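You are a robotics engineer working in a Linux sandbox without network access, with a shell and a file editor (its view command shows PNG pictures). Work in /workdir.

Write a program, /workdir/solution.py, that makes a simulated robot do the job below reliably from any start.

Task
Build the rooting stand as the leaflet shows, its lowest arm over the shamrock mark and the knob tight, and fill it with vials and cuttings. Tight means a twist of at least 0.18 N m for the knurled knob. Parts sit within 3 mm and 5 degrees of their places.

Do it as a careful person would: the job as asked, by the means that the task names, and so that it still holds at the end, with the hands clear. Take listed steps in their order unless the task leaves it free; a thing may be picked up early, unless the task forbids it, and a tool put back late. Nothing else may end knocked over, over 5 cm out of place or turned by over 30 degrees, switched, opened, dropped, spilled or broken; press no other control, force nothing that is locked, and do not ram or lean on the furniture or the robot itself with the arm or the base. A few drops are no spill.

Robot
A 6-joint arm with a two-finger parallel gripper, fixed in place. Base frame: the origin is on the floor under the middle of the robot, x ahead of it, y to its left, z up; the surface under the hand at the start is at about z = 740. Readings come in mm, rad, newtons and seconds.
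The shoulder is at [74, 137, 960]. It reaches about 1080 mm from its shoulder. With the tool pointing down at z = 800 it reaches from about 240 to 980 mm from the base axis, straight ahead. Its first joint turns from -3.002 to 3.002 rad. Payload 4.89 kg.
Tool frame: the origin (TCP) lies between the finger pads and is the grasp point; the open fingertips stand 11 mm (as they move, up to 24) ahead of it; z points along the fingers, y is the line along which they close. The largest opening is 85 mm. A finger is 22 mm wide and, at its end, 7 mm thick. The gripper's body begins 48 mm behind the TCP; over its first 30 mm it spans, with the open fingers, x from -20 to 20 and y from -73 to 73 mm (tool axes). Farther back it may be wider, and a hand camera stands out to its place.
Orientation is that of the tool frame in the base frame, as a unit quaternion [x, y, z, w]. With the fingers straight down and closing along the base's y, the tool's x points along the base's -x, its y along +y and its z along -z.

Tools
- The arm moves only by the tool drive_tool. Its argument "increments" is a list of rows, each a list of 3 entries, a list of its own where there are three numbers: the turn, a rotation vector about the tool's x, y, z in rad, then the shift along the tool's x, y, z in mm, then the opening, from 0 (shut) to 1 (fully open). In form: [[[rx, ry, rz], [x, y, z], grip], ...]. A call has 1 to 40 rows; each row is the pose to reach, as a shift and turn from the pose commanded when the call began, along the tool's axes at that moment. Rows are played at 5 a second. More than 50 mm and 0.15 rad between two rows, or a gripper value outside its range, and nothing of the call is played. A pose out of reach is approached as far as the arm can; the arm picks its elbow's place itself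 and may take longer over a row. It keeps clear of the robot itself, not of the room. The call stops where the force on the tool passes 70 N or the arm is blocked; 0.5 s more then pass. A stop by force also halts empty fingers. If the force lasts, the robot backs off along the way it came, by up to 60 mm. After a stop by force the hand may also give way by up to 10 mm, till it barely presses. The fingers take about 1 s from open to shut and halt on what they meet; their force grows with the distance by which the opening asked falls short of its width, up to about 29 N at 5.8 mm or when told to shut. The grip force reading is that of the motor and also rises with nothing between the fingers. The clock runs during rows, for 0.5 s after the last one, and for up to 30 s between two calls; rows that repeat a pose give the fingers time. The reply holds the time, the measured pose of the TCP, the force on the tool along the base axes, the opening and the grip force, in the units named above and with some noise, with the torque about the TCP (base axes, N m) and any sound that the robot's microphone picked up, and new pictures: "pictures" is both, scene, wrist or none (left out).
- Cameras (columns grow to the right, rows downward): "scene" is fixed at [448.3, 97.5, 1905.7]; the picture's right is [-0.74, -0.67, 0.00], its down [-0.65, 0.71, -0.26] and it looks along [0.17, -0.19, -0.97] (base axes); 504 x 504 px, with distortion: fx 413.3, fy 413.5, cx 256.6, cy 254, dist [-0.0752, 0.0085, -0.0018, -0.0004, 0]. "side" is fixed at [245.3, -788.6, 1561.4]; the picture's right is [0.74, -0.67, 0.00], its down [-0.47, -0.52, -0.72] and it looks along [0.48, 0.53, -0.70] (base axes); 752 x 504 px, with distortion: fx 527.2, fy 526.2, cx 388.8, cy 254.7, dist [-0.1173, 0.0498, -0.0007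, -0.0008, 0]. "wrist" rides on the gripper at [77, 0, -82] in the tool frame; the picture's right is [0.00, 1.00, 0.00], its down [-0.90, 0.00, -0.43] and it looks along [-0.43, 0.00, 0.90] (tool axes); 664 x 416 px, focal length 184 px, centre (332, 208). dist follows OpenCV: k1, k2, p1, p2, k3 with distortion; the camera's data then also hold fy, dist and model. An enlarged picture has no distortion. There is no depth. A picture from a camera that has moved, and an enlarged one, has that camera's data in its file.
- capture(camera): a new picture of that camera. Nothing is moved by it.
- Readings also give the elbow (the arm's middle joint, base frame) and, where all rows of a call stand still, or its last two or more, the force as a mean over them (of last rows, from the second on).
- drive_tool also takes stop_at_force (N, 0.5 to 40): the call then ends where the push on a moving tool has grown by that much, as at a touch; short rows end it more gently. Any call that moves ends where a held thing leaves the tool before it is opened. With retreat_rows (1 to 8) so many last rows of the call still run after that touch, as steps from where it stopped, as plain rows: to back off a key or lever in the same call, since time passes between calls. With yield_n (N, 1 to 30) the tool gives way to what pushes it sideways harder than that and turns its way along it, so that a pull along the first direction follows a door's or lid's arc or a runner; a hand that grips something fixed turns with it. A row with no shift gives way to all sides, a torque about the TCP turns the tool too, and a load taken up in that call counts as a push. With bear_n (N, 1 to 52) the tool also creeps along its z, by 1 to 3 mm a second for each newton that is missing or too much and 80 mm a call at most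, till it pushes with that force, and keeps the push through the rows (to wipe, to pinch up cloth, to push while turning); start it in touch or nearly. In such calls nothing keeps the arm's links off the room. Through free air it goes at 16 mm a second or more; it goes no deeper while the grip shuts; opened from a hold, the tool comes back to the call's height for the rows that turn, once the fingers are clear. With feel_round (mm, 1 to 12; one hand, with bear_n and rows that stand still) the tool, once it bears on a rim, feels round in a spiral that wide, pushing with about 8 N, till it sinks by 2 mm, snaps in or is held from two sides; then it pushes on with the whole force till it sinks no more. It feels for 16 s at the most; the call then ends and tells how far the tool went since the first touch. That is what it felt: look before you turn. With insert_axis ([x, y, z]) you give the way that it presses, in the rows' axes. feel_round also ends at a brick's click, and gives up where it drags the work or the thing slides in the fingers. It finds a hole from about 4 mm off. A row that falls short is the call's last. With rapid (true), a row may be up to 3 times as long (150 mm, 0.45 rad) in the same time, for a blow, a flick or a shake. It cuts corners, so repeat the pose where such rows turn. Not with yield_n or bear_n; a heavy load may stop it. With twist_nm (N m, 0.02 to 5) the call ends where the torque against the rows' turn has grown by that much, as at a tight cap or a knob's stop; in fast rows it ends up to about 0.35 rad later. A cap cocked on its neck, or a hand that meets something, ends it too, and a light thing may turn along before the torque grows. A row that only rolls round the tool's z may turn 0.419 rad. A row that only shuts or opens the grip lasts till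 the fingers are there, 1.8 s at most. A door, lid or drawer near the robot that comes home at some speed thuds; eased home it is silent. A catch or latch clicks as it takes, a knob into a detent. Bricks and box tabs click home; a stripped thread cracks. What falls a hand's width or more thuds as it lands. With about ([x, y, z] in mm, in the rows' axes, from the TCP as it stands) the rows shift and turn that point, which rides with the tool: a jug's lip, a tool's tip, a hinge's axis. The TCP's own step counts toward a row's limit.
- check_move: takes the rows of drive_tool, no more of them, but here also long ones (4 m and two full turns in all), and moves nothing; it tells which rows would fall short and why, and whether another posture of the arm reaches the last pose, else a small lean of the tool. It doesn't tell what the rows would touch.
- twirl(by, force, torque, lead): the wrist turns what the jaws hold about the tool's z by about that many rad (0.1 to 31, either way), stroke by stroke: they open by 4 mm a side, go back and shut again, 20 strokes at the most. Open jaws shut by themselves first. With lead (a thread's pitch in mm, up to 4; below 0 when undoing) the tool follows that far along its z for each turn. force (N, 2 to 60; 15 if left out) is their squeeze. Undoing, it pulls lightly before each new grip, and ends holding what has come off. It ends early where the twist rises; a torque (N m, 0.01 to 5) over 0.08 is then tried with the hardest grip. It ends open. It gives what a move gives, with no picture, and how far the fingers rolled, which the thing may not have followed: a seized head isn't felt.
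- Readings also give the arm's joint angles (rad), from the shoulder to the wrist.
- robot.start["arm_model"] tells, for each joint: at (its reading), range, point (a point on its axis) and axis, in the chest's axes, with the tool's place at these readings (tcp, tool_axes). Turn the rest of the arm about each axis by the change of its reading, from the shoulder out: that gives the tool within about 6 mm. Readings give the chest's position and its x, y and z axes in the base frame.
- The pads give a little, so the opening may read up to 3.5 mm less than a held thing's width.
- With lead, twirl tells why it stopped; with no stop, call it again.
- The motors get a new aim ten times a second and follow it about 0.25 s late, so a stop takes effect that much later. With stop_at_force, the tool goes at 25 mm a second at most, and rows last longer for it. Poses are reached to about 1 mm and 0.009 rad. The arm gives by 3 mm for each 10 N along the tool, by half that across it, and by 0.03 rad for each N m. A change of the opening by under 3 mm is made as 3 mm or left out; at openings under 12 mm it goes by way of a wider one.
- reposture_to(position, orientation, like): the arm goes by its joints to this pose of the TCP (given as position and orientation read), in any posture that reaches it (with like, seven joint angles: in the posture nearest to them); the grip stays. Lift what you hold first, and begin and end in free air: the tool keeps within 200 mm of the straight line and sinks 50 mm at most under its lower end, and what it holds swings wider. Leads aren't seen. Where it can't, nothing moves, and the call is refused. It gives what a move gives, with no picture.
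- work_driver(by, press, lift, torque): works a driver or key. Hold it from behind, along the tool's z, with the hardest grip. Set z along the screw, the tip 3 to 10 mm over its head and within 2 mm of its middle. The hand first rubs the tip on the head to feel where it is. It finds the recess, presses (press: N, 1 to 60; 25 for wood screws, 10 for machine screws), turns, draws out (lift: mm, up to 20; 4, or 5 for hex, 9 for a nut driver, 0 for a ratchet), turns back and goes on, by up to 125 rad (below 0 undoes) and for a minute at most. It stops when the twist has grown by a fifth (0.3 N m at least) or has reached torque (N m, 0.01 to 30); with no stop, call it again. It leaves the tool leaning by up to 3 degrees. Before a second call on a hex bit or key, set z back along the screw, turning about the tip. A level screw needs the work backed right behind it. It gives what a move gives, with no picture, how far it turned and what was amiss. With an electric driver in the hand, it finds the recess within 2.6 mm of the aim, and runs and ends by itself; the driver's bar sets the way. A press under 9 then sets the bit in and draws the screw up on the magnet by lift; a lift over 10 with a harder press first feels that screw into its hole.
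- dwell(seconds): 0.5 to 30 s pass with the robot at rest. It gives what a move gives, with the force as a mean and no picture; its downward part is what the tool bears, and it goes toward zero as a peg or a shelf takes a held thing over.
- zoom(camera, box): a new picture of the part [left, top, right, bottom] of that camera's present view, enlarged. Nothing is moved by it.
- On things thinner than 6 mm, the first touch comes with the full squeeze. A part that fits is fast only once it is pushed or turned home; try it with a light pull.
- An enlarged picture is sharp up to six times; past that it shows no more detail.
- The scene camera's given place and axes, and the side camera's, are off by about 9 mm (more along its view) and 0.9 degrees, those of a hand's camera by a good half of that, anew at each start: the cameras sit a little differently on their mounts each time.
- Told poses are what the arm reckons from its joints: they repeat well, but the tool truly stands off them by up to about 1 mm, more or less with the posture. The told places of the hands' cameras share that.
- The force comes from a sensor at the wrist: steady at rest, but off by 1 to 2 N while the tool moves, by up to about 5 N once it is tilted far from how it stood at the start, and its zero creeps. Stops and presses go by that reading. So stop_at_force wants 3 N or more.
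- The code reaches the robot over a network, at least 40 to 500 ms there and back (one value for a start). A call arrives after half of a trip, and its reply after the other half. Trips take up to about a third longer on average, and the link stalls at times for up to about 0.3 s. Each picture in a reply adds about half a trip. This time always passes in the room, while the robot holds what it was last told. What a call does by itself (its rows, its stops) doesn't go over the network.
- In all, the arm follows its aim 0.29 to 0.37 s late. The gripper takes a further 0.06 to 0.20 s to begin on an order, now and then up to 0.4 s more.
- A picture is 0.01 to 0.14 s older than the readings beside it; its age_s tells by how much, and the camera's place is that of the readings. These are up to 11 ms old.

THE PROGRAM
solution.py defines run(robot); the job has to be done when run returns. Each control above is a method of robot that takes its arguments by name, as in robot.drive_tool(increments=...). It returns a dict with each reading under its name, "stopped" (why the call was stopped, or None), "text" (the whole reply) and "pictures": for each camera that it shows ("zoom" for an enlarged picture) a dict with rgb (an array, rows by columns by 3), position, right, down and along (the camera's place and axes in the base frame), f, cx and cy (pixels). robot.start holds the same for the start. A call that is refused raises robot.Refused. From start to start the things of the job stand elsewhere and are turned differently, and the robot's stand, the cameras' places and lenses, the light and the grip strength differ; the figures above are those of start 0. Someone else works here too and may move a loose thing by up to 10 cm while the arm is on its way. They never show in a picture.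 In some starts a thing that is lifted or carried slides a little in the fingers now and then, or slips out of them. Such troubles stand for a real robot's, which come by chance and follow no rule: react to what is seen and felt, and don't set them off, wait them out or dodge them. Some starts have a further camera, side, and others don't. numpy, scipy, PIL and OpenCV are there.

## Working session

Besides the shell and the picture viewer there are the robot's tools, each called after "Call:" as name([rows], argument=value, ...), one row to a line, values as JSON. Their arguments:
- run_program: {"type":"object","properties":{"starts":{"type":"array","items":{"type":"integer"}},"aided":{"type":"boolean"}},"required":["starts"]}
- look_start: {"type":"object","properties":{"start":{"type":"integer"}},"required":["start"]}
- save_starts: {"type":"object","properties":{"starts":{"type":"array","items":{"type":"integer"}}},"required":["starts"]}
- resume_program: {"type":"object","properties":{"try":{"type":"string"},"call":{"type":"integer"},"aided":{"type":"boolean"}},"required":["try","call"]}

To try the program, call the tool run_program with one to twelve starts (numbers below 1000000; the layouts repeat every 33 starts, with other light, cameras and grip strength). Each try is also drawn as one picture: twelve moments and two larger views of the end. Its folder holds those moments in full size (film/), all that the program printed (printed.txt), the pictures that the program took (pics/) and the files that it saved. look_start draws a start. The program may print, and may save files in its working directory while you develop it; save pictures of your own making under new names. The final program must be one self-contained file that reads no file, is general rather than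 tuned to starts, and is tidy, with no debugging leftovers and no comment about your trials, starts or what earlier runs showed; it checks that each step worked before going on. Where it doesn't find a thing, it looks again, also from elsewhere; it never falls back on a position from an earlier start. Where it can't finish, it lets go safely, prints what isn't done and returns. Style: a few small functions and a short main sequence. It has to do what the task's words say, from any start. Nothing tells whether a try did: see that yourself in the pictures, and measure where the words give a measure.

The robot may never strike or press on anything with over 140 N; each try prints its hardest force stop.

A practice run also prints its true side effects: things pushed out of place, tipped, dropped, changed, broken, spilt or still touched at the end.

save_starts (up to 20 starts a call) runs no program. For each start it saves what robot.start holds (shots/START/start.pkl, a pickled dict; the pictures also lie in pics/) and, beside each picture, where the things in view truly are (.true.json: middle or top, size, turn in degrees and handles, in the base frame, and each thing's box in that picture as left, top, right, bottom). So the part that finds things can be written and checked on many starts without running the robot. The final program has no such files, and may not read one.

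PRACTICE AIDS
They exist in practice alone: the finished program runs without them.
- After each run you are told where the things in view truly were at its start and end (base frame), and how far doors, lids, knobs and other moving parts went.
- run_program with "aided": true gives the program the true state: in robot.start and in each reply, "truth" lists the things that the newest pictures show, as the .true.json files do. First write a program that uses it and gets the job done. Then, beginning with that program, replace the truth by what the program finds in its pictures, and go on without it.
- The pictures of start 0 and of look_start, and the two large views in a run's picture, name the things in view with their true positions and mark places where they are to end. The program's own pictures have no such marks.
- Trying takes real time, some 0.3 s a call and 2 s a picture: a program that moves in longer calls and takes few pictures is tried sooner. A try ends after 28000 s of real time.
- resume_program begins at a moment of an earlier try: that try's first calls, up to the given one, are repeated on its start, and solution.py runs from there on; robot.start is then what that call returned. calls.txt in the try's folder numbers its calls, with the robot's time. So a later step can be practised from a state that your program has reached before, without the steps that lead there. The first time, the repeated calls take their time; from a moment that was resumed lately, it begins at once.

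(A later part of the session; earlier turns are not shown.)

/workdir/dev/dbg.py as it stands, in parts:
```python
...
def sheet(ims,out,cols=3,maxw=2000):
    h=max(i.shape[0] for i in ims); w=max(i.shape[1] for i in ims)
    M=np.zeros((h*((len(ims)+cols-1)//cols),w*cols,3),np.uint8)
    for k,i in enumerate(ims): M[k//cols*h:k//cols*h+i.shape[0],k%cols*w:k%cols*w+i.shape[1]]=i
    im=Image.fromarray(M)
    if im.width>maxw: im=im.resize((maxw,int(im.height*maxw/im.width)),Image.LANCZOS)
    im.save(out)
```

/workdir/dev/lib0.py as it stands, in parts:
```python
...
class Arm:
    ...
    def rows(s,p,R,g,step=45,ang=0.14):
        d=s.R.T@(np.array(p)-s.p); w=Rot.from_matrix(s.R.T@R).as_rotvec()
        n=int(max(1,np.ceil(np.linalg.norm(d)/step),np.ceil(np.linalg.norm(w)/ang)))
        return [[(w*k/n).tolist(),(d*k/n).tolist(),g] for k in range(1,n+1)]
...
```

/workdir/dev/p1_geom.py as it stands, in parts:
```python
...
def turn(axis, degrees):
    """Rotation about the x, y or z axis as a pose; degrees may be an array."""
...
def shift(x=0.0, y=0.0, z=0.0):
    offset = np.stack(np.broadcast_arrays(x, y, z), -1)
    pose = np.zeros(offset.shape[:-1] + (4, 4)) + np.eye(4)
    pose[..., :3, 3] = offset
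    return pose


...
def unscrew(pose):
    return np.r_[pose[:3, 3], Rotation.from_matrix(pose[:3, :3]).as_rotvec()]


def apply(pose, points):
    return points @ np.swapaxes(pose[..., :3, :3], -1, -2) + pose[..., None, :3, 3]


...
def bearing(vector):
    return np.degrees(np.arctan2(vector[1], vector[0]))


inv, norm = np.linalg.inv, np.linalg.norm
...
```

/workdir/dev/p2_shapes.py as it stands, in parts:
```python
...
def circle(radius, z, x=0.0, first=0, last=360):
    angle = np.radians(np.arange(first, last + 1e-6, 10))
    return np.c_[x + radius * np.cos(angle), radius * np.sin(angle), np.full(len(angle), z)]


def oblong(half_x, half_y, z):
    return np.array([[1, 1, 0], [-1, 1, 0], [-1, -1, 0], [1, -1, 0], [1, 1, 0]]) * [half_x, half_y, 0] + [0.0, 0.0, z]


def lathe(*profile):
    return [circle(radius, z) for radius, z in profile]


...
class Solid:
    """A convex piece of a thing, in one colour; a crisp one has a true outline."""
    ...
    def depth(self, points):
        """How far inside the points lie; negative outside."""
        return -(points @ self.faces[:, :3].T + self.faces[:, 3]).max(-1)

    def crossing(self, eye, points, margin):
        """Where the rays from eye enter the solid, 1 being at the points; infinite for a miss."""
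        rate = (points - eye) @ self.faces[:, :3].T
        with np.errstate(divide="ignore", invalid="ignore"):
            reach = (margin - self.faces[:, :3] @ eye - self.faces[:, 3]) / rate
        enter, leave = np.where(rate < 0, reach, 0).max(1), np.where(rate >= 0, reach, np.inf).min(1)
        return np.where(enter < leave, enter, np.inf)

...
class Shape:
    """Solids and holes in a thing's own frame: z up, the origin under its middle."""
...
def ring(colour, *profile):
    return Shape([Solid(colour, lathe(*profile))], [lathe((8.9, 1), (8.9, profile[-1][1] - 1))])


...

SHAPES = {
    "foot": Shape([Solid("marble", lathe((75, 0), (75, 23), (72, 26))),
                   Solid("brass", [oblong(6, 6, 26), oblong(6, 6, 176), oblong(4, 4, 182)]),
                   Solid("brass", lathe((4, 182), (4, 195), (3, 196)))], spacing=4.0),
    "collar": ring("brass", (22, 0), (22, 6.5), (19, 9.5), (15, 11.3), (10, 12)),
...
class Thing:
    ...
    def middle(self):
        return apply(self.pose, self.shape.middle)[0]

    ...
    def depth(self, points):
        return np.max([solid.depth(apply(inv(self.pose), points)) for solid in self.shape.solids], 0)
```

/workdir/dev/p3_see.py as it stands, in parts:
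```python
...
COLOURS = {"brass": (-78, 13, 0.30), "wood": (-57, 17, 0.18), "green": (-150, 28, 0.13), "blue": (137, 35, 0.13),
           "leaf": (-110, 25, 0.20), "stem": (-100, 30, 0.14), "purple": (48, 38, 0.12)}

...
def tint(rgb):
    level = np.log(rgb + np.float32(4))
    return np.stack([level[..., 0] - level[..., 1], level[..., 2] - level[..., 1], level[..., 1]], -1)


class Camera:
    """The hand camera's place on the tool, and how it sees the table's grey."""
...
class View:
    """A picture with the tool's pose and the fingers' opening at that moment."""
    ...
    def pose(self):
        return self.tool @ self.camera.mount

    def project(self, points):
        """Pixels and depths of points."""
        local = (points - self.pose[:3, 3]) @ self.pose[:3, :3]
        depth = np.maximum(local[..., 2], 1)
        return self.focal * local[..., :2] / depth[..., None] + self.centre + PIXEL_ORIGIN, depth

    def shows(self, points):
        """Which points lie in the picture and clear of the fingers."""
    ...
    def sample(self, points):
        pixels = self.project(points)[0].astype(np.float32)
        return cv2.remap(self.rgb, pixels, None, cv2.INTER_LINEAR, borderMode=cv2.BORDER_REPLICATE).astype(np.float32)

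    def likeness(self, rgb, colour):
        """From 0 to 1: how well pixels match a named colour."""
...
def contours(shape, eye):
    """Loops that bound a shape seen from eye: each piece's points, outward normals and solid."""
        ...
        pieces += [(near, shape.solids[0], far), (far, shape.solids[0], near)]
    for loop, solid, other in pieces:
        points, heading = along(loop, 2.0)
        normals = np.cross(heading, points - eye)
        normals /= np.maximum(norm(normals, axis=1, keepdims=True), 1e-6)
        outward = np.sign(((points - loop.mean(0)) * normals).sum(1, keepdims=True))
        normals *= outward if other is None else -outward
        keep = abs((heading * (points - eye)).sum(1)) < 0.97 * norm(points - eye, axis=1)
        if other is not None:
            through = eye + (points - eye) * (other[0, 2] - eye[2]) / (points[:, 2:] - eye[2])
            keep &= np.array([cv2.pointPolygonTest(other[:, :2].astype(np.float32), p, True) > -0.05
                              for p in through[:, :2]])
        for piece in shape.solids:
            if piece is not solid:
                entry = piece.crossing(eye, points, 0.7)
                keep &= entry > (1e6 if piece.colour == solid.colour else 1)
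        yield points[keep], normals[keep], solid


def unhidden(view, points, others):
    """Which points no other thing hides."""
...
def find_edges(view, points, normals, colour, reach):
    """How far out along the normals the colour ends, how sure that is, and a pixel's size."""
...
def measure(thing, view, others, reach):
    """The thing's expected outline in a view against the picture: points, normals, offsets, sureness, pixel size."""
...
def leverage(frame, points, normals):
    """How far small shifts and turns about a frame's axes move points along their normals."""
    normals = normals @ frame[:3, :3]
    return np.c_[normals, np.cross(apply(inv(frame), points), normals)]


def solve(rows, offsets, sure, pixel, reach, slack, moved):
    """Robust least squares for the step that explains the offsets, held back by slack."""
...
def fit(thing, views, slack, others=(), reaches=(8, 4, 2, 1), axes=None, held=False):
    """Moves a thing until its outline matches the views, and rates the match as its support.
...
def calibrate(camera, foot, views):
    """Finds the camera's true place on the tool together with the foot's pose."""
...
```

View /workdir/pics/a.png

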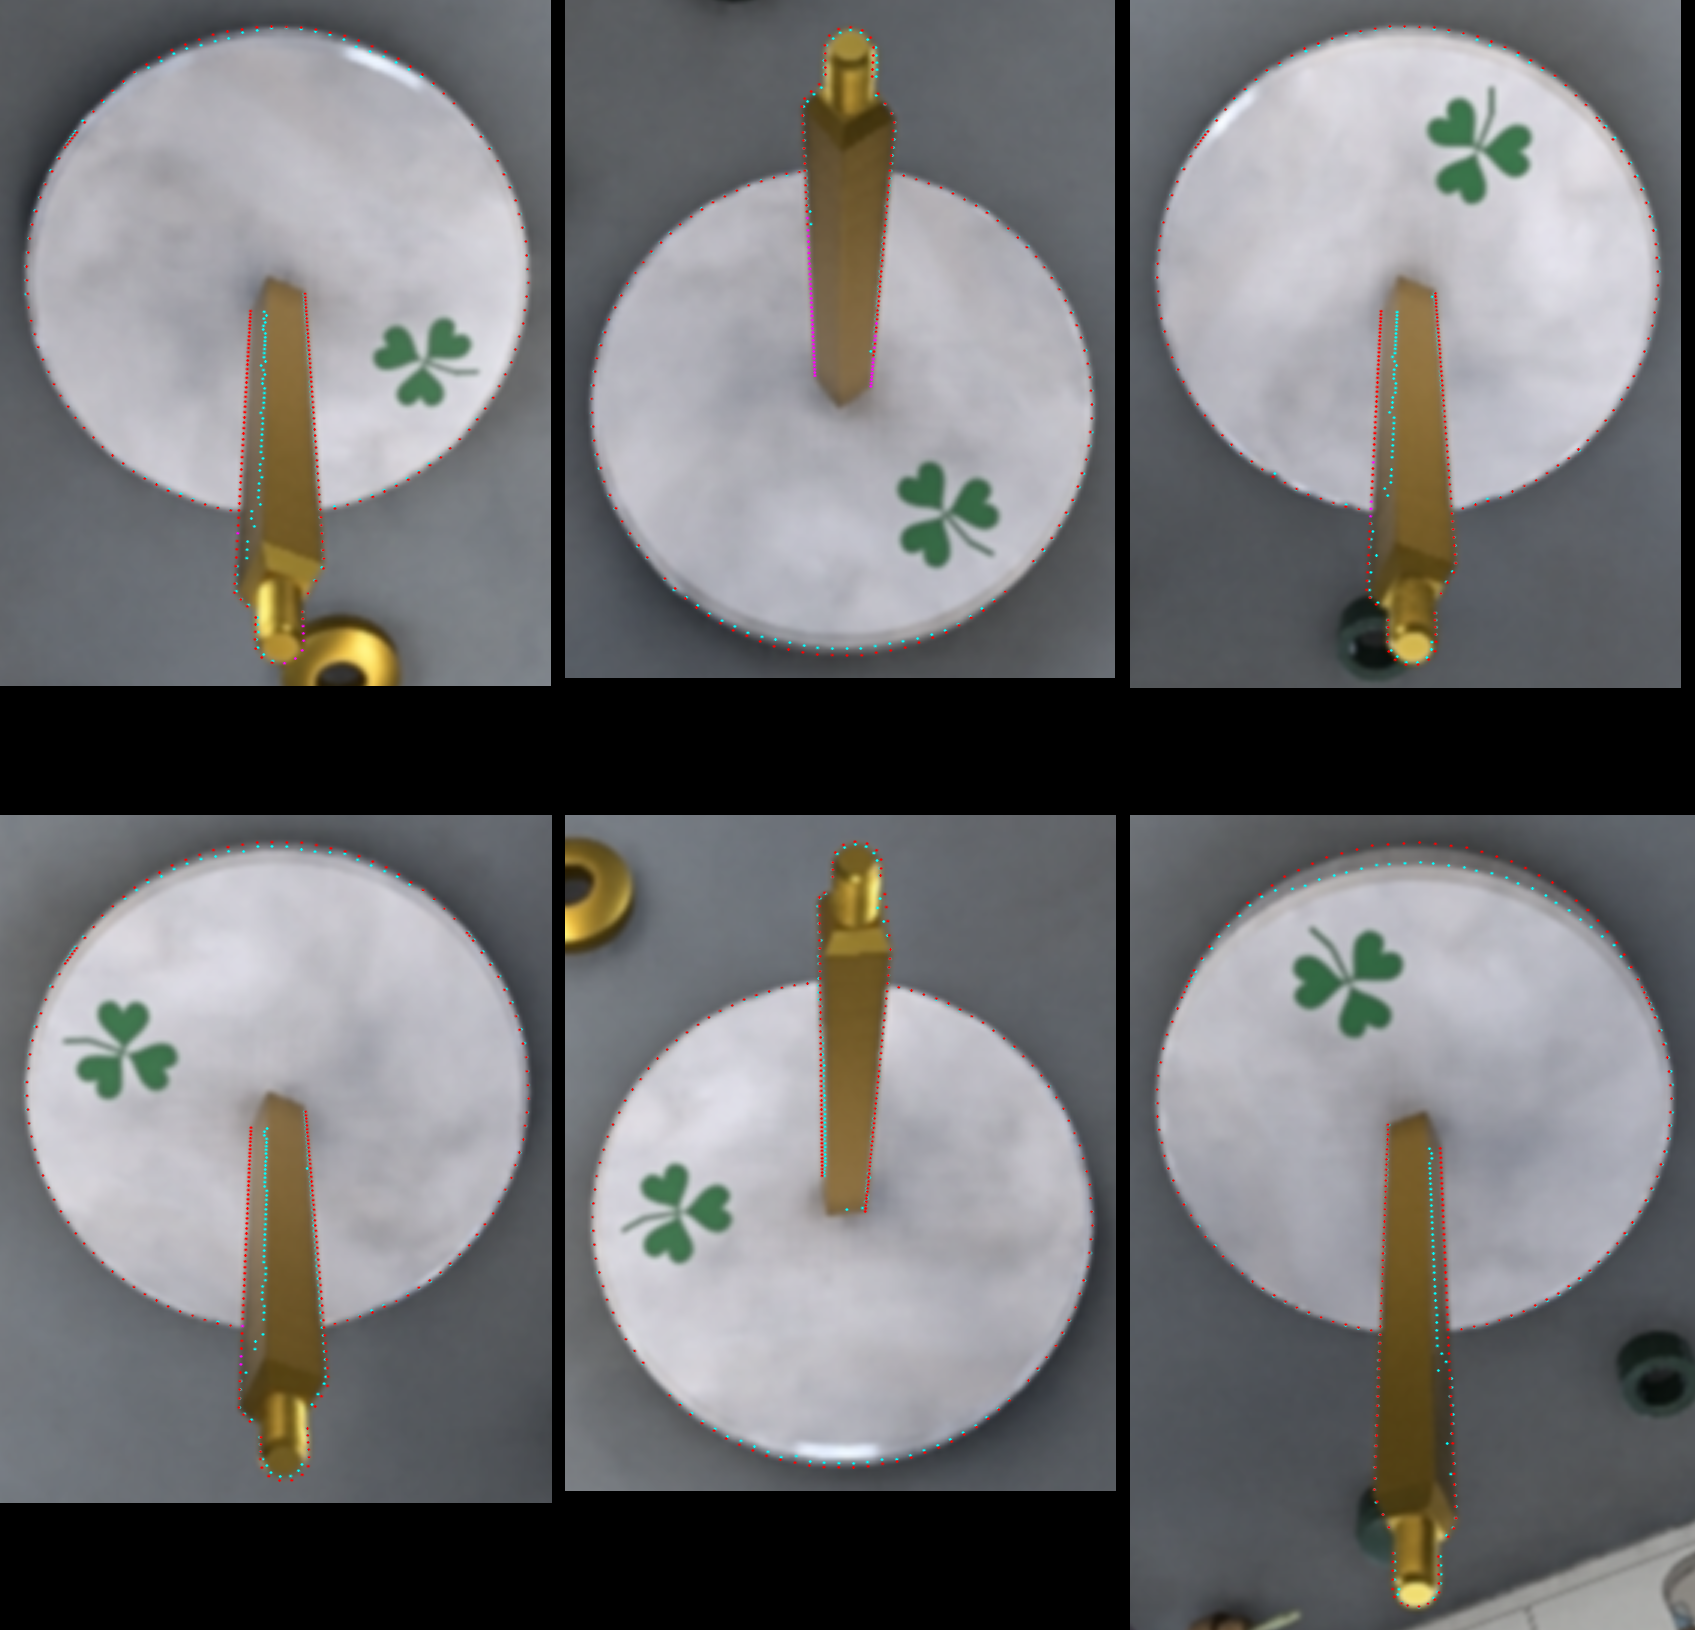

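```bash
cd /workdir && python3 - <<'E'
import re
s=open('dev/p3_see.py').read()
s=s.replace('''"purple": (48, 38, 0.12)}''','''"purple": (48, 38, 0.12),
           "post": (-62, 34, 0.13)}''')
s=s.replace('''        if other is not None:
            through''','''        if solid.colour == "marble":
            keep &= points[:, 2] > 22
        if other is not None:
            through''')
open('dev/p3_see.py','w').write(s)
s=open('dev/p2_shapes.py').read()
s=s.replace('Solid("brass", [oblong(6, 6, 26)','Solid("post", [oblong(6, 6, 26)').replace('Solid("brass", lathe((4, 182)','Solid("post", lathe((4, 182)')
open('dev/p2_shapes.py','w').write(s)
E
cat > dev/t_sham.py <<'E'
for f in ('p1_geom','p2_shapes','p3_see','dbg'): exec(open(f'dev/{f}.py').read())
ims=[]
for s in (1,3,4,12,14,15,16,19):
    d=pickle.load(open(f'runs/008_start{s}/views.pkl','rb'))
    cam=Camera(); V=[View(v['pic'],cam,v['tool'],85) for v in d['views'] if v['name']=='cal']
    cam.grey=np.median(np.vstack([tint(v.rgb[:250:4,::4]).reshape(-1,3) for v in V]),0)
    t=[t for t in d['views'][4]['truth'] if t['name']=='marble foot'][0]
    foot=Thing('foot',shift(t['centre'][0]+4,t['centre'][1]-5,740)@turn('z',t['yaw']-90)); m0=cam.mount.copy()
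    calibrate(cam,foot,V); rms=[]
    for v in V:
        P,N,off,sure,pix=measure(foot,v,(),1); k=(sure>.5)&(abs(off)<1.5); rms.append(np.sqrt(np.mean(off[k]**2)))
    u=unscrew(inv(m0)@cam.mount)
    print(s,'sup %.2f'%foot.support,'dpos',(foot.pose[:3,3]-[*t['centre'][:2],740]).round(2),'yaw %.1f'%((bearing(foot.pose[:3,0])-t['yaw']+90+180)%360-180),'mount',u[:3].round(1),np.degrees(u[3:]).round(2),'rms',np.round(rms,2))
    F=shift(*foot.pose[:3,3])@turn('z',t['yaw']-90)
    X,Y=np.meshgrid(np.arange(25,75,.1),np.arange(25,-25,-.1)); P=apply(F,np.stack([X,Y,0*X+26],-1))
    im=np.median([v.sample(P) for v in V],0); g=V[0].likeness(im,'green')*(im[...,0]<(im[...,0].max()+im[...,0].min())/2)
    print('   centroid',(g*X).sum()/g.sum(),(g*Y).sum()/g.sum())
    im=im.astype(np.uint8); im[::50]//=2; im[:,::50]//=2; ims.append(im)
sheet(ims,'pics/a.png',4)
E
python3 dev/t_sham.py
```

```text
1 sup 0.91 dpos [-0.27  0.43  0.1 ] yaw 1.2 mount [ 4.  -2.8 -2.3] [ 0.25 -0.06 -0.4 ] rms [0.55 0.33 0.32 0.45 0.37 0.24]
   centroid 47.955754929637976 -0.2026458969910095
3 sup 0.91 dpos [-0.47  0.94  0.01] yaw 2.9 mount [-1.8  3.9 -7. ] [ 0.03  0.19 -0.63] rms [0.24 0.24 0.25 0.29 0.42 0.26]
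   centroid 47.51969350617011 0.5228181256555818
4 sup 0.96 dpos [ 0.13  0.53 -0.26] yaw -1.0 mount [-2.   0.3 -4.1] [ 0.11  0.69 -0.35] rms [0.25 0.26 0.22 0.21 0.41 0.18]
   centroid 47.522825991403586 0.167978149301507
12 sup 0.96 dpos [ 0.04 -0.08  0.13] yaw -0.2 mount [-8.3  3.9 -3.8] [-0.08 -0.23 -0.19] rms [0.16 0.25 0.23 0.21 0.39 0.2 ]
   centroid 47.49029924269619 -0.08897140644270336
14 sup 0.91 dpos [ 0.45  0.62 -0.3 ] yaw 5.5 mount [-0.3  1.  -1.4] [-0.34  0.2  -0.44] rms [0.26 0.24 0.32 0.28 0.51 0.4 ]
   centroid 47.526815722121285 0.02391116490234904
15 sup 0.94 dpos [-0.41 -0.59  0.35] yaw 3.2 mount [0.5 0.7 8.9] [ 0.17  0.16 -0.1 ] rms [0.26 0.32 0.29 0.22 0.38 0.43]
   centroid 47.51405475372328 0.27986783847895963
16 sup 0.94 dpos [-0.55 -0.71 -0.12] yaw 1.6 mount [ 0.9  2.  -0.6] [ 0.3  -0.83  0.24] rms [0.34 0.26 0.21 0.3  0.36 0.34]
   centroid 47.62705119455339 0.12289526802313801
19 sup 0.95 dpos [ 0.36  0.28 -0.09] yaw 1.5 mount [-0.6 -2.1 -3.5] [ 0.53 -0.2  -0.23] rms [0.18 0.47 0.2  0.14 0.24 0.33]
   centroid 48.19088516806249 0.3861949519704218
```

View /workdir/pics/a.png

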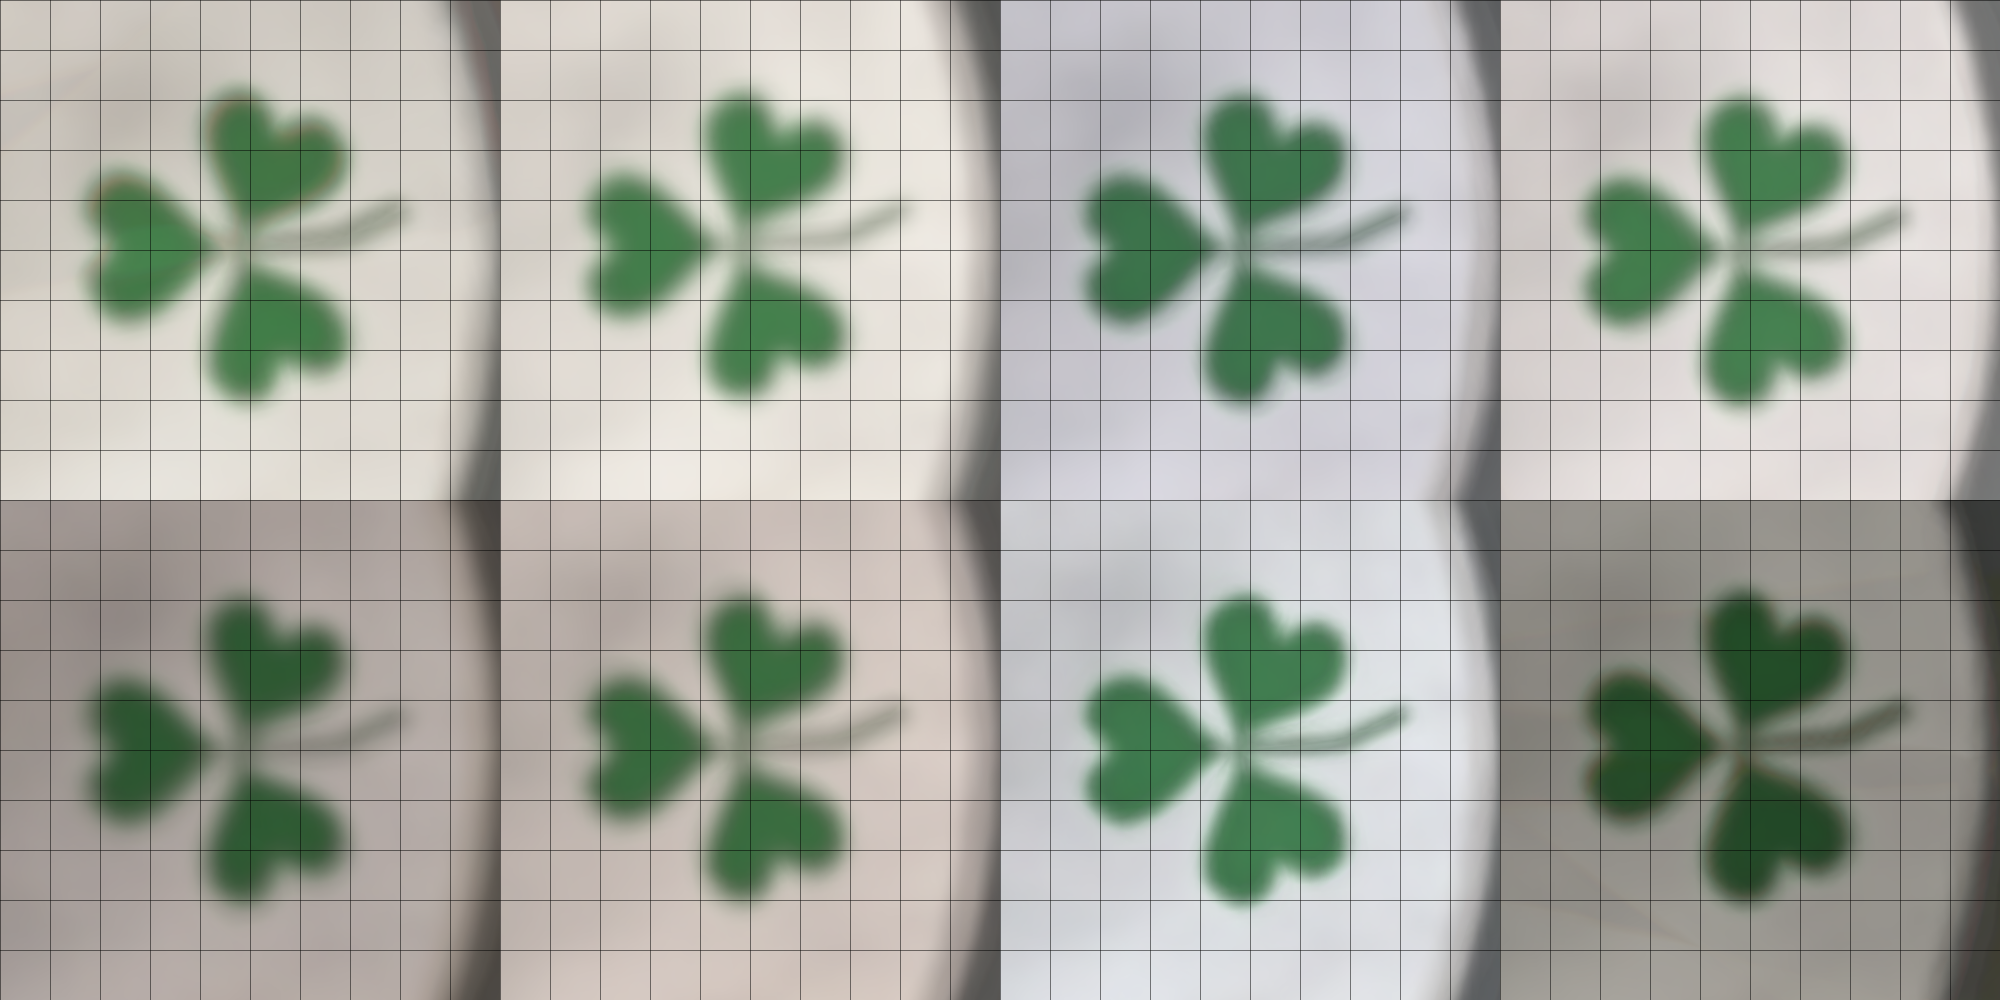

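```bash
cd /workdir && python3 - <<'E'
s=open('dev/p2_shapes.py').read()
s=s.replace('''SHAPES = {''','''def shamrock_leaf(direction):
    lobes = [circle(3.8, z, 11.7) + [0, y, 0] for y in (-3.7, 3.7) for z in (26, 26.1)] + [[[2, 0, 26]]]
    return Solid("green", [apply(shift(49) @ turn("z", direction), np.vstack(lobes))])


SHAPES = {''')
s=s.replace('''(3, 196)))], spacing=4.0),''','''(3, 196))),
                   *map(shamrock_leaf, (68, 180, -68))], spacing=4.0),''')
open('dev/p2_shapes.py','w').write(s)
s=open('dev/p3_see.py').read()
s=s.replace('''                entry = piece.crossing(eye, points, 0.7)
                keep &= entry > (1e6 if piece.colour == solid.colour else 1)''','''                alike = piece.colour == solid.colour
                keep &= piece.crossing(eye, points, 0.5 if alike else -0.1) > (1e6 if alike else 1)''')
open('dev/p3_see.py','w').write(s)
E
cat > dev/p4_find.py <<'E'


# ---------------------------------------------------------------- finding things

# The ways in which each kind can rest on a table, as tilts of its axis.
RESTS = {"foot": (0,), "rack": (0,), "arm": (0,), "collar": (0, 180), "washer": (0,), "sleeve": (0, 90),
         "spacer": (0, 90), "knob": (0, 90, 180), "vial": (0, 87)}
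ON_TABLE = (15, 15, 0.3, 0.3, 0.3, 15)
CELL = 3.0


def vote(views, points, colour):
    """The share of the views that show a colour at the points."""
    total = count = 0
    for view in views:
        shown = view.shows(points)
        if shown.any():
            total, count = total + shown * view.likeness(view.sample(points), colour), count + shown
    return total / np.maximum(count, min(2, len(views))) + np.zeros(points.shape[:-1])


def layer(centre, radius, z):
    steps = np.arange(-radius, radius, CELL)
    return np.stack(np.broadcast_arrays(centre[0] + steps, centre[1] + steps[:, None], z), -1)


def peaks(response, least, apart, most):
    """Indices of the strongest local maxima."""
    tops = np.argwhere((response == ndimage.maximum_filter(response, int(apart / CELL) | 1)) & (response > least))
    return [tuple(top) for top in tops[np.argsort(-response[tuple(tops.T)])[:most]]]


def stencil(points):
    """A filter that answers to a patch with this outline."""
    half = int(abs(points[:, :2]).max() / CELL) + 4
    patch = np.zeros((2 * half + 1,) * 2, np.uint8)
    cv2.fillConvexPoly(patch, cv2.convexHull(np.round(points[:, :2] / CELL + half).astype(np.int32)), 1)
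    border = cv2.dilate(patch, np.ones((5, 5), np.uint8)) - patch
    return patch / patch.sum() - border / border.sum()


def guess_resting(kind, views, centre, radius, level):
    """Rough poses for things of a kind that rest at a level."""
    shape = SHAPES[kind]
    for tilt in RESTS[kind]:
        rest = turn("y", tilt) @ shift(*-shape.middle)
        rest[2, 3] -= apply(rest, shape.cloud)[:, 2].min()
        body = apply(rest, shape.solids[0].corners if tilt % 180 == 0 else shape.cloud)
        points = layer(centre, radius, level + 0.8 * body[:, 2].max())
        votes = vote(views, points, shape.colour).astype(np.float32)
        yaws = range(0, 180, 10) if kind in ("arm", "rack") or tilt % 180 else [0]
        answers = np.array([cv2.filter2D(votes, -1, stencil(apply(turn("z", yaw), body))) for yaw in yaws])
        for top in peaks(answers.max(0), 0.3, 30, 10):
            place = shift(*points[top][:2], level) @ turn("z", yaws[answers[:, top[0], top[1]].argmax()])
            for spin in (0, 180) if kind == "arm" or (tilt % 180 and kind in ("vial", "knob")) else (0,):
                yield Thing(kind, place @ turn("z", spin) @ rest)
E
cat > dev/t_find.py <<'E'
for f in ('p1_geom','p2_shapes','p3_see','p4_find','dbg'): exec(open(f'dev/{f}.py').read())
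def load(s):
    d=pickle.load(open(f'runs/008_start{s}/views.pkl','rb'))
    cam=Camera(); A=[View(v['pic'],cam,v['tool'],85) for v in d['views']]; V=A[1:7]
    cam.grey=np.median(np.vstack([tint(v.rgb[:250:4,::4]).reshape(-1,3) for v in V]),0)
    t=[t for t in d['views'][4]['truth'] if t['name']=='marble foot'][0]
    foot=Thing('foot',shift(t['centre'][0]+4,t['centre'][1]-5,740)@turn('z',t['yaw']-87))
    calibrate(cam,foot,V)
    return d,cam,A,foot,t
if __name__=='__main__':
  for s in map(int,sys.argv[1:]):
    d,cam,A,foot,t=load(s)
    print(s,'sup %.2f'%foot.support,'dpos',(foot.pose[:3,3]-[*t['centre'][:2],740]).round(2),'yaw %.1f'%((bearing(foot.pose[:3,0])-t['yaw']+90+180)%360-180))
    for kind in RESTS:
        t0=time.time(); G=list(guess_resting(kind,A[1:],foot.middle,750,740)); t1=time.time()
        G=sorted((fit(g,A[1:],ON_TABLE,reaches=(10,5,2,1)) for g in G),key=lambda g:-g.support)
        print(kind,len(G),'%.1f %.1f'%(t1-t0,time.time()-t1),[(*g.middle[:2].round().astype(int).tolist(),int(round(g.pose[2,2])),round(float(g.support),2)) for g in G[:9]])
    print([(t['name'],t['centre'][:2]) for t in d['start']['truth']])
E
python3 dev/t_find.py 4
```

```text
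4 sup 0.91 dpos [ 0.14  0.52 -0.16] yaw 0.1
foot 2 0.7 0.8 [(388, 553, 1, 0.57), (635, 685, 1, 0.06)]
rack 6 1.1 0.4 [(600, 381, 1, 0.46), (684, 295, 1, 0.44), (693, 303, 1, 0.39), (732, 337, 1, 0.31), (361, 919, 1, 0.07), (309, 947, 1, 0.07)]
arm 20 1.0 4.2 [(92, 592, 1, 0.79), (344, 965, 1, 0.78), (227, 890, 1, 0.76), (113, 834, 1, 0.73), (345, 964, 1, 0.57), (224, 894, 1, 0.56), (92, 586, 1, 0.55), (112, 836, 1, 0.5), (655, 443, 1, 0.31)]
collar 8 1.6 1.0 [(245, 609, 1, 0.75), (245, 609, -1, 0.69), (190, 696, 1, 0.25), (189, 694, -1, 0.2), (-361, 975, 1, 0.13), (-363, 974, -1, 0.12), (-71, 1120, 1, 0.0), (-71, 1120, -1, 0.0)]
washer 5 0.7 0.5 [(192, 702, 1, 0.83), (251, 606, 1, 0.29), (-199, 1071, 1, 0.16), (-360, 980, 1, 0.14), (-74, 1126, 1, 0.0)]
sleeve 12 1.6 1.4 [(222, 766, 1, 0.88), (-208, 1102, 0, 0.51), (218, 771, 0, 0.48), (561, 592, 1, 0.45), (-325, 1003, 0, 0.37), (266, 721, 1, 0.28), (200, 464, 0, 0.28), (551, 588, 0, 0.27), (273, 708, 0, 0.25)]
spacer 19 1.7 2.2 [(205, 467, 1, 0.86), (467, 664, 1, 0.85), (266, 723, 1, 0.83), (222, 766, 1, 0.57), (464, 662, 0, 0.47), (205, 467, 0, 0.46), (561, 591, 1, 0.45), (226, 762, 0, 0.45), (266, 718, 0, 0.44)]
knob 36 2.4 1.9 [(562, 592, 1, 0.77), (560, 591, -1, 0.68), (205, 468, 1, 0.61), (221, 768, 1, 0.59), (266, 724, 1, 0.56), (222, 765, -1, 0.55), (206, 468, -1, 0.55), (266, 722, -1, 0.52), (467, 665, 1, 0.52)]
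vial 12 1.8 1.4 [(688, 132, 1, 0.8), (305, 347, 1, 0.79), (366, 358, 1, 0.79), (773, 215, 1, 0.78), (713, 125, 0, 0.24), (773, 218, 0, 0.23), (774, 220, 0, 0.2), (705, 127, 0, 0.17), (371, 348, 0, 0.17)]
[('marble foot', [388.0, 552.0]), ('foot collar', [244.0, 609.0]), ('long sleeve', [221.0, 766.0]), ('oak arm', [113.0, 834.0]), ('spacer ring', [205.0, 467.0]), ('oak arm', [92.0, 592.0]), ('spacer ring', [466.0, 664.0]), ('oak arm', [226.0, 890.0]), ('spacer ring', [265.0, 723.0]), ('oak arm', [343.0, 966.0]), ('top washer', [191.0, 702.0]), ('blue vial', [305.0, 346.0]), ('spider plantlet', [282.0, 273.0]), ('blue vial', [366.0, 357.0]), ('purple cutting', [644.0, 362.0]), ('blue vial', [773.0, 215.0])]
```

```bash
cd /workdir && cat > dev/dims.py <<'E'
def fit_dims(kind, build, theta, prior, cases, reaches=(3,2,1.5,1,1,1), slack=ON_TABLE):
    """cases: [(thing, views, others)]"""
    theta=np.array(theta,float); th0=theta.copy(); n=len(theta)
    for reach in reaches:
        SHAPES[kind]=sh=build(*theta); pert=[build(*(theta+.05*e)) for e in np.eye(n)]
        H=np.diag(np.array(prior,float)**-2); g=-(theta-th0)/np.array(prior,float)**2; res=[]
        for case in cases:
            t,views,others=case[:3]; sl=case[3] if len(case)>3 else slack
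            t.shape=sh; fit(t,views,sl,others,reaches=(reach,)); rows=[]
            for v in views:
                if v.project(t.middle)[1]<=20: continue
                eye=apply(inv(t.pose),v.pose[:3,3])[0]
                crisp=[i for i,s in enumerate(sh.solids) if s.crisp]
                for k,(p,nr,solid) in enumerate(contours(sh,eye)):
                    P=apply(t.pose,p); N=nr@t.pose[:3,:3].T
                    if not len(P): continue
                    seen=unhidden(v,P,others)
                    if not seen.any(): continue
                    P,N,nr=P[seen],N[seen],nr[seen]; off,sure,pix=find_edges(v,P,N,solid.colour,reach)
                    if k<len(crisp): h=lambda s:(nr@s.solids[crisp[k]].corners.T).max(1)
                    else: j=k-len(crisp); h=lambda s:(nr@s.holes[j//2][j%2].T).min(1)
                    D=np.stack([(h(q)-h(sh))/.05 for q in pert],1)
                    rows.append(np.c_[D,leverage(shift(*t.middle),P,N),off,sure,pix])
            if not rows: continue
            R=np.vstack(rows); off,sure,pix=R[:,-3:].T; J=R[:,:-3]; noise=4*np.hypot(.5*pix,.1)
            w=sure/(1+(off/np.maximum(.5*reach,.35*noise))**2)**2/noise**2
            A=(J.T*w)@J; b=(J.T*w)@off; A[n:,n:]+=np.diag(np.r_[sl[:3],np.radians(sl[3:])]**-2.)
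            K=A[:n,n:]@inv(A[n:,n:]); H+=A[:n,:n]-K@A[n:,:n]; g+=b[:n]-K@b[n:]
        theta=theta+np.linalg.solve(H,g)
    SHAPES[kind]=sh=build(*theta)
    for c in cases: c[0].shape=sh
    print(kind,theta.round(2),'+-',np.sqrt(np.diag(inv(H))).round(2),'support %.2f'%np.mean([c[0].support for c in cases]))
    return theta
E
cat > dev/t_dims.py <<'E'
__name__='x'
exec(open('dev/t_find.py').read()); exec(open('dev/dims.py').read())
feet=[];C={k:[] for k in RESTS}
COUNT=dict(rack=2,arm=4,collar=1,washer=1,sleeve=1,spacer=3,knob=1,vial=4)
for s in (1,3,4,12,16,19):
    d,cam,A,foot,t=load(s); feet.append((foot,A[1:7],()))
    for kind in COUNT:
        G=sorted((fit(g,A[1:],ON_TABLE,[foot],reaches=(10,5,2,1)) for g in guess_resting(kind,A[1:],foot.middle,700,740) if g.pose[2,2]>.9),key=lambda g:-g.support); keep=[]
        for g in G:
            if len(keep)<COUNT[kind] and all(norm(g.middle-k.middle)>(55 if kind=='rack' else 25) and (kind!='rack' or k.depth(g.middle[None])[0]<0) for k in keep): keep.append(g)
        print(s,kind,[round(float(g.support),2) for g in keep],end='; ')
        C[kind]+=[(g,A[1:],[foot]) for g in keep]
    print()
    for g,V,o in C['rack'][-2:]:
        fit_dims('rack',lambda a,b,h:Shape([Solid("wood", [oblong(a,b,0), oblong(a,b,h)])],spacing=50),(125,23,40),(20,10,20),[(g,V,o)],reaches=(15,12,10,8,5,3,2,1))
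    SHAPES['rack']=Shape([Solid("wood", [oblong(125, 23, 0), oblong(125, 23, 40)])], spacing=5.0)
fit_dims('foot',lambda R,a,z1,b,z2,r,z3:Shape([Solid("marble", lathe((R, 0), (R, 23), (R-3, 26))),Solid("post", [oblong(a,a, 26), oblong(a,a,z1), oblong(b,b,z2)]),Solid("post", lathe((r,z2), (r,z3-1), (r-1,z3))),*map(shamrock_leaf, (68, 180, -68))], spacing=40.0),(75,6,176,4,182,4,196),(1,1,3,1,3,1,2),feet)
fit_dims('knob',lambda r,h,r2,h2:Shape([Solid("green", lathe((r, 0), (r,h), (r2,h2)))],spacing=9),(15,18,10,22),(2,4,4,4),C['knob'])
fit_dims('vial',lambda R,z1,z2,r,r0:Shape([Solid("blue", lathe((R,z1), (R,z2))), Solid("blue", lathe((r0,0), (r,z1)))],spacing=9),(15,60,72,12,12),(2,4,4,2,2),C['vial'])
fit_dims('spacer',lambda r,h:ring("green", (r-1, 0), (r, 1), (r,h-1), (r-1,h)),(14,16),(1,2),C['spacer'])
fit_dims('sleeve',lambda r,h:ring("green", (r-1, 0), (r, 1), (r,h-1), (r-1,h)),(14,40),(1,2),C['sleeve'])
fit_dims('washer',lambda r,h:ring("brass", (r-1, 0), (r, 1), (r,h-1), (r-1,h)),(16,9),(1,2),C['washer'])
E
python3 dev/t_dims.py
```

```text
1 rack [0.4, 0.22]; 1 arm [0.77, 0.76, 0.76, 0.74]; 1 collar [0.66]; 1 washer [0.75]; 1 sleeve [0.87]; 1 spacer [0.81, 0.77, 0.68]; 1 knob [0.71]; 1 vial [0.79, 0.77, 0.76, 0.74]; 
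rack [129.71  28.03  41.83] +- [0.29 0.23 0.67] support 0.83
rack [117.61  27.84  31.97] +- [0.3  0.17 0.64] support 0.83
3 rack [0.43, 0.4]; 3 arm [0.77, 0.76, 0.75, 0.68]; 3 collar [0.75]; 3 washer [0.78]; 3 sleeve [0.84]; 3 spacer [0.84, 0.83, 0.76]; 3 knob [0.86]; 3 vial [0.8, 0.8, 0.7, 0.64]; 
rack [129.73  28.02  41.7 ] +- [0.26 0.21 0.5 ] support 0.84
rack [117.42  27.86  31.91] +- [0.24 0.17 0.52] support 0.82
4 rack [0.46, 0.44]; 4 arm [0.79, 0.78, 0.76, 0.73]; 4 collar [0.75]; 4 washer [0.83]; 4 sleeve [0.88]; 4 spacer [0.88, 0.87, 0.83]; 4 knob [0.85]; 4 vial [0.8, 0.79, 0.79, 0.77]; 
rack [117.51  27.8   32.13] +- [0.27 0.17 0.48] support 0.88
rack [129.51  27.52  43.32] +- [0.41 0.21 0.6 ] support 0.91
12 rack [0.41, 0.39]; 12 arm [0.82, 0.82, 0.76, 0.72]; 12 collar [0.76]; 12 washer [0.78]; 12 sleeve [0.86]; 12 spacer [0.85, 0.8, 0.79]; 12 knob [0.8]; 12 vial [0.84, 0.82, 0.76, 0.74]; 
rack [117.6   27.62  32.72] +- [0.26 0.2  0.51] support 0.89
rack [130.09  27.47  42.63] +- [0.39 0.23 0.62] support 0.84
16 rack [0.44, 0.2]; 16 arm [0.79, 0.78, 0.76, 0.75]; 16 collar [0.73]; 16 washer [0.83]; 16 sleeve [0.81]; 16 spacer [0.85, 0.83, 0.81]; 16 knob [0.78]; 16 vial [0.78, 0.75, 0.75, 0.75]; 
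rack [117.26  27.63  32.72] +- [0.28 0.17 0.48] support 0.90
rack [129.69  28.04  41.35] +- [0.3  0.17 0.53] support 0.86
19 rack [0.41, 0.33]; 19 arm [0.81, 0.78, 0.77, 0.75]; 19 collar [0.71]; 19 washer [0.81]; 19 sleeve [0.9]; 19 spacer [0.87, 0.84, 0.76]; 19 knob [0.82]; 19 vial [0.82, 0.81, 0.76, 0.69]; 
rack [117.62  27.78  32.3 ] +- [0.24 0.2  0.48] support 0.90
rack [130.08  27.92  41.91] +- [0.37 0.22 0.54] support 0.90
foot [ 75.14   5.93 175.54   4.01 181.57   4.   195.37] +- [0.05 0.02 0.68 0.5  1.11 0.07 0.25] support 0.90
knob [15.4  17.08  9.75 21.77] +- [0.09 0.32 3.18 2.44] support 0.83
vial [14.8  60.1  71.85 13.04 10.28] +- [0.05 0.5  0.16 0.09 0.09] support 0.84
spacer [14.04 15.93] +- [0.05 0.17] support 0.82
sleeve [13.72 40.64] +- [0.05 0.27] support 0.88
washer [15.8   9.41] +- [0.1  0.25] support 0.80
```

```bash
cd /workdir && cat > dev/t_leaf.py <<'E'
__name__='x'
exec(open('dev/t_find.py').read())
import itertools
def landmarks(views):
    sift, matcher, marks, found = cv2.SIFT_create(1500, contrastThreshold=0.02), cv2.BFMatcher(), [], []
    for view in views:
        keys, codes = sift.detectAndCompute(cv2.cvtColor(view.rgb, cv2.COLOR_RGB2GRAY), None)
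        if len(keys) > 2:
            rays = np.c_[(np.array([key.pt for key in keys]) - view.centre - PIXEL_ORIGIN) / view.focal, np.ones(len(keys))]
            marks.append((view.pose[:3, 3], rays @ view.pose[:3, :3].T / norm(rays, axis=1, keepdims=True), codes))
    for (eye, rays, codes), (other_eye, other_rays, other_codes) in itertools.combinations(marks, 2):
        pairs = np.array([(a.queryIdx, a.trainIdx) for a, b in matcher.knnMatch(codes, other_codes, 2) if a.distance < 0.8 * b.distance], int).reshape(-1, 2)
        a, b, between = rays[pairs[:, 0]], other_rays[pairs[:, 1]], other_eye - eye
        across = np.cross(a, b); sine = norm(across, axis=1) + 1e-9
        way = (np.cross(between, b) * across).sum(1) / sine ** 2
        found.append((eye + a * way[:, None])[(sine > 0.15) & (abs(across @ between) < 1.5 * sine) & (way > 100)])
    return np.vstack(found)
ims=[];ims2=[]
for s in (1,3,4,12,14,15,16,19):
    d,cam,A,foot,t=load(s); t0=time.time(); P=landmarks(A); t1=time.time()
    hi=P[(P[:,2]>790)&(P[:,2]<1030)]; best=(0,)
    for yaw in np.arange(0,360,1.):
        for lean in range(14,30,1):
            n=(turn('z',yaw)@turn('y',-lean))[:3,0]; dist=np.sort(hi@n); c=np.searchsorted(dist,dist+6)-np.arange(len(dist))
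            if c.max()>best[0]: best=(c.max(),yaw,lean,dist[c.argmax()]+3,n)
    c,yaw,lean,dd,n=best; R=(turn('z',yaw)@turn('y',-lean))[:3,:3]; Q=P[(abs(P@n-dd)<4)&(P[:,2]>760)]@R
    print(s,len(P),len(hi),'inl',c,'yaw',yaw,'lean',lean,'span',np.percentile(Q[:,1],[1,99]).round(),'%.1fs'%(t1-t0), 'foot',foot.middle.round())
    z0=(740-dd*R[2,0])/R[2,2]; y0=np.mean(np.percentile(Q[:,1],[1,99]))
    Y,Z=np.meshgrid(np.arange(-250,250.)+y0,np.arange(340,-40,-1.)+z0); W=np.stack([0*Y+dd,Y,Z],-1)@R.T
    S=np.array([np.where(v.shows(W)[...,None],v.sample(W),np.nan) for v in A]); im=np.nan_to_num(np.nanmedian(S,0)).astype(np.uint8)
    pt=np.median(tint(im[150:320,120:380].astype(np.float32)).reshape(-1,3),0)-cam.grey; print('    paper',pt.round(3),'base',(np.array([dd,y0,z0])@R.T).round())
    im[40::50,::2]=255; im[::2,::50]=255; ims.append(im)
sheet(ims,'pics/a.png',4)
E
python3 dev/t_leaf.py 2>&1 | grep -v -i warn
```

```text
  S=np.array([np.where(v.shows(W)[...,None],v.sample(W),np.nan) for v in A]); im=np.nan_to_num(np.nanmedian(S,0)).astype(np.uint8)
1 811 138 inl 83 yaw 226.0 lean 29 span [-301.   48.] 1.1s foot [199. 443. 838.]
    paper [ 0.039 -0.052  0.169] base [486. 686. 740.]
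3 2684 1458 inl 1262 yaw 225.0 lean 29 span [-244.   90.] 1.2s foot [503. 464. 838.]
    paper [ 0.023 -0.027  0.226] base [530. 639. 740.]
4 2296 783 inl 635 yaw 226.0 lean 29 span [-247.   80.] 1.3s foot [388. 553. 838.]
    paper [ 0.029 -0.053  0.386] base [551. 692. 740.]
12 2796 1052 inl 858 yaw 180.0 lean 29 span [-385.  -59.] 1.5s foot [635. 230. 838.]
    paper [ 0.023 -0.047  0.416] base [822. 222. 740.]
14 1936 904 inl 820 yaw 132.0 lean 29 span [-442.  -95.] 1.2s foot [ 735. -322.  838.]
    paper [ 0.03  -0.065  0.313] base [ 775. -459.  740.]
15 1921 617 inl 508 yaw 181.0 lean 29 span [-264.   61.] 1.3s foot [617. 103. 838.]
    paper [ 0.029 -0.033  0.33 ] base [822. 116. 740.]
16 2568 1042 inl 848 yaw 225.0 lean 29 span [-296.   24.] 1.8s foot [420. 552. 838.]
    paper [ 0.036 -0.05   0.308] base [523. 716. 740.]
19 3223 1837 inl 1630 yaw 134.0 lean 29 span [-317.   -0.] 1.5s foot [ 662. -449.  838.]
    paper [ 0.026 -0.034  0.359] base [ 755. -554.  740.]
```

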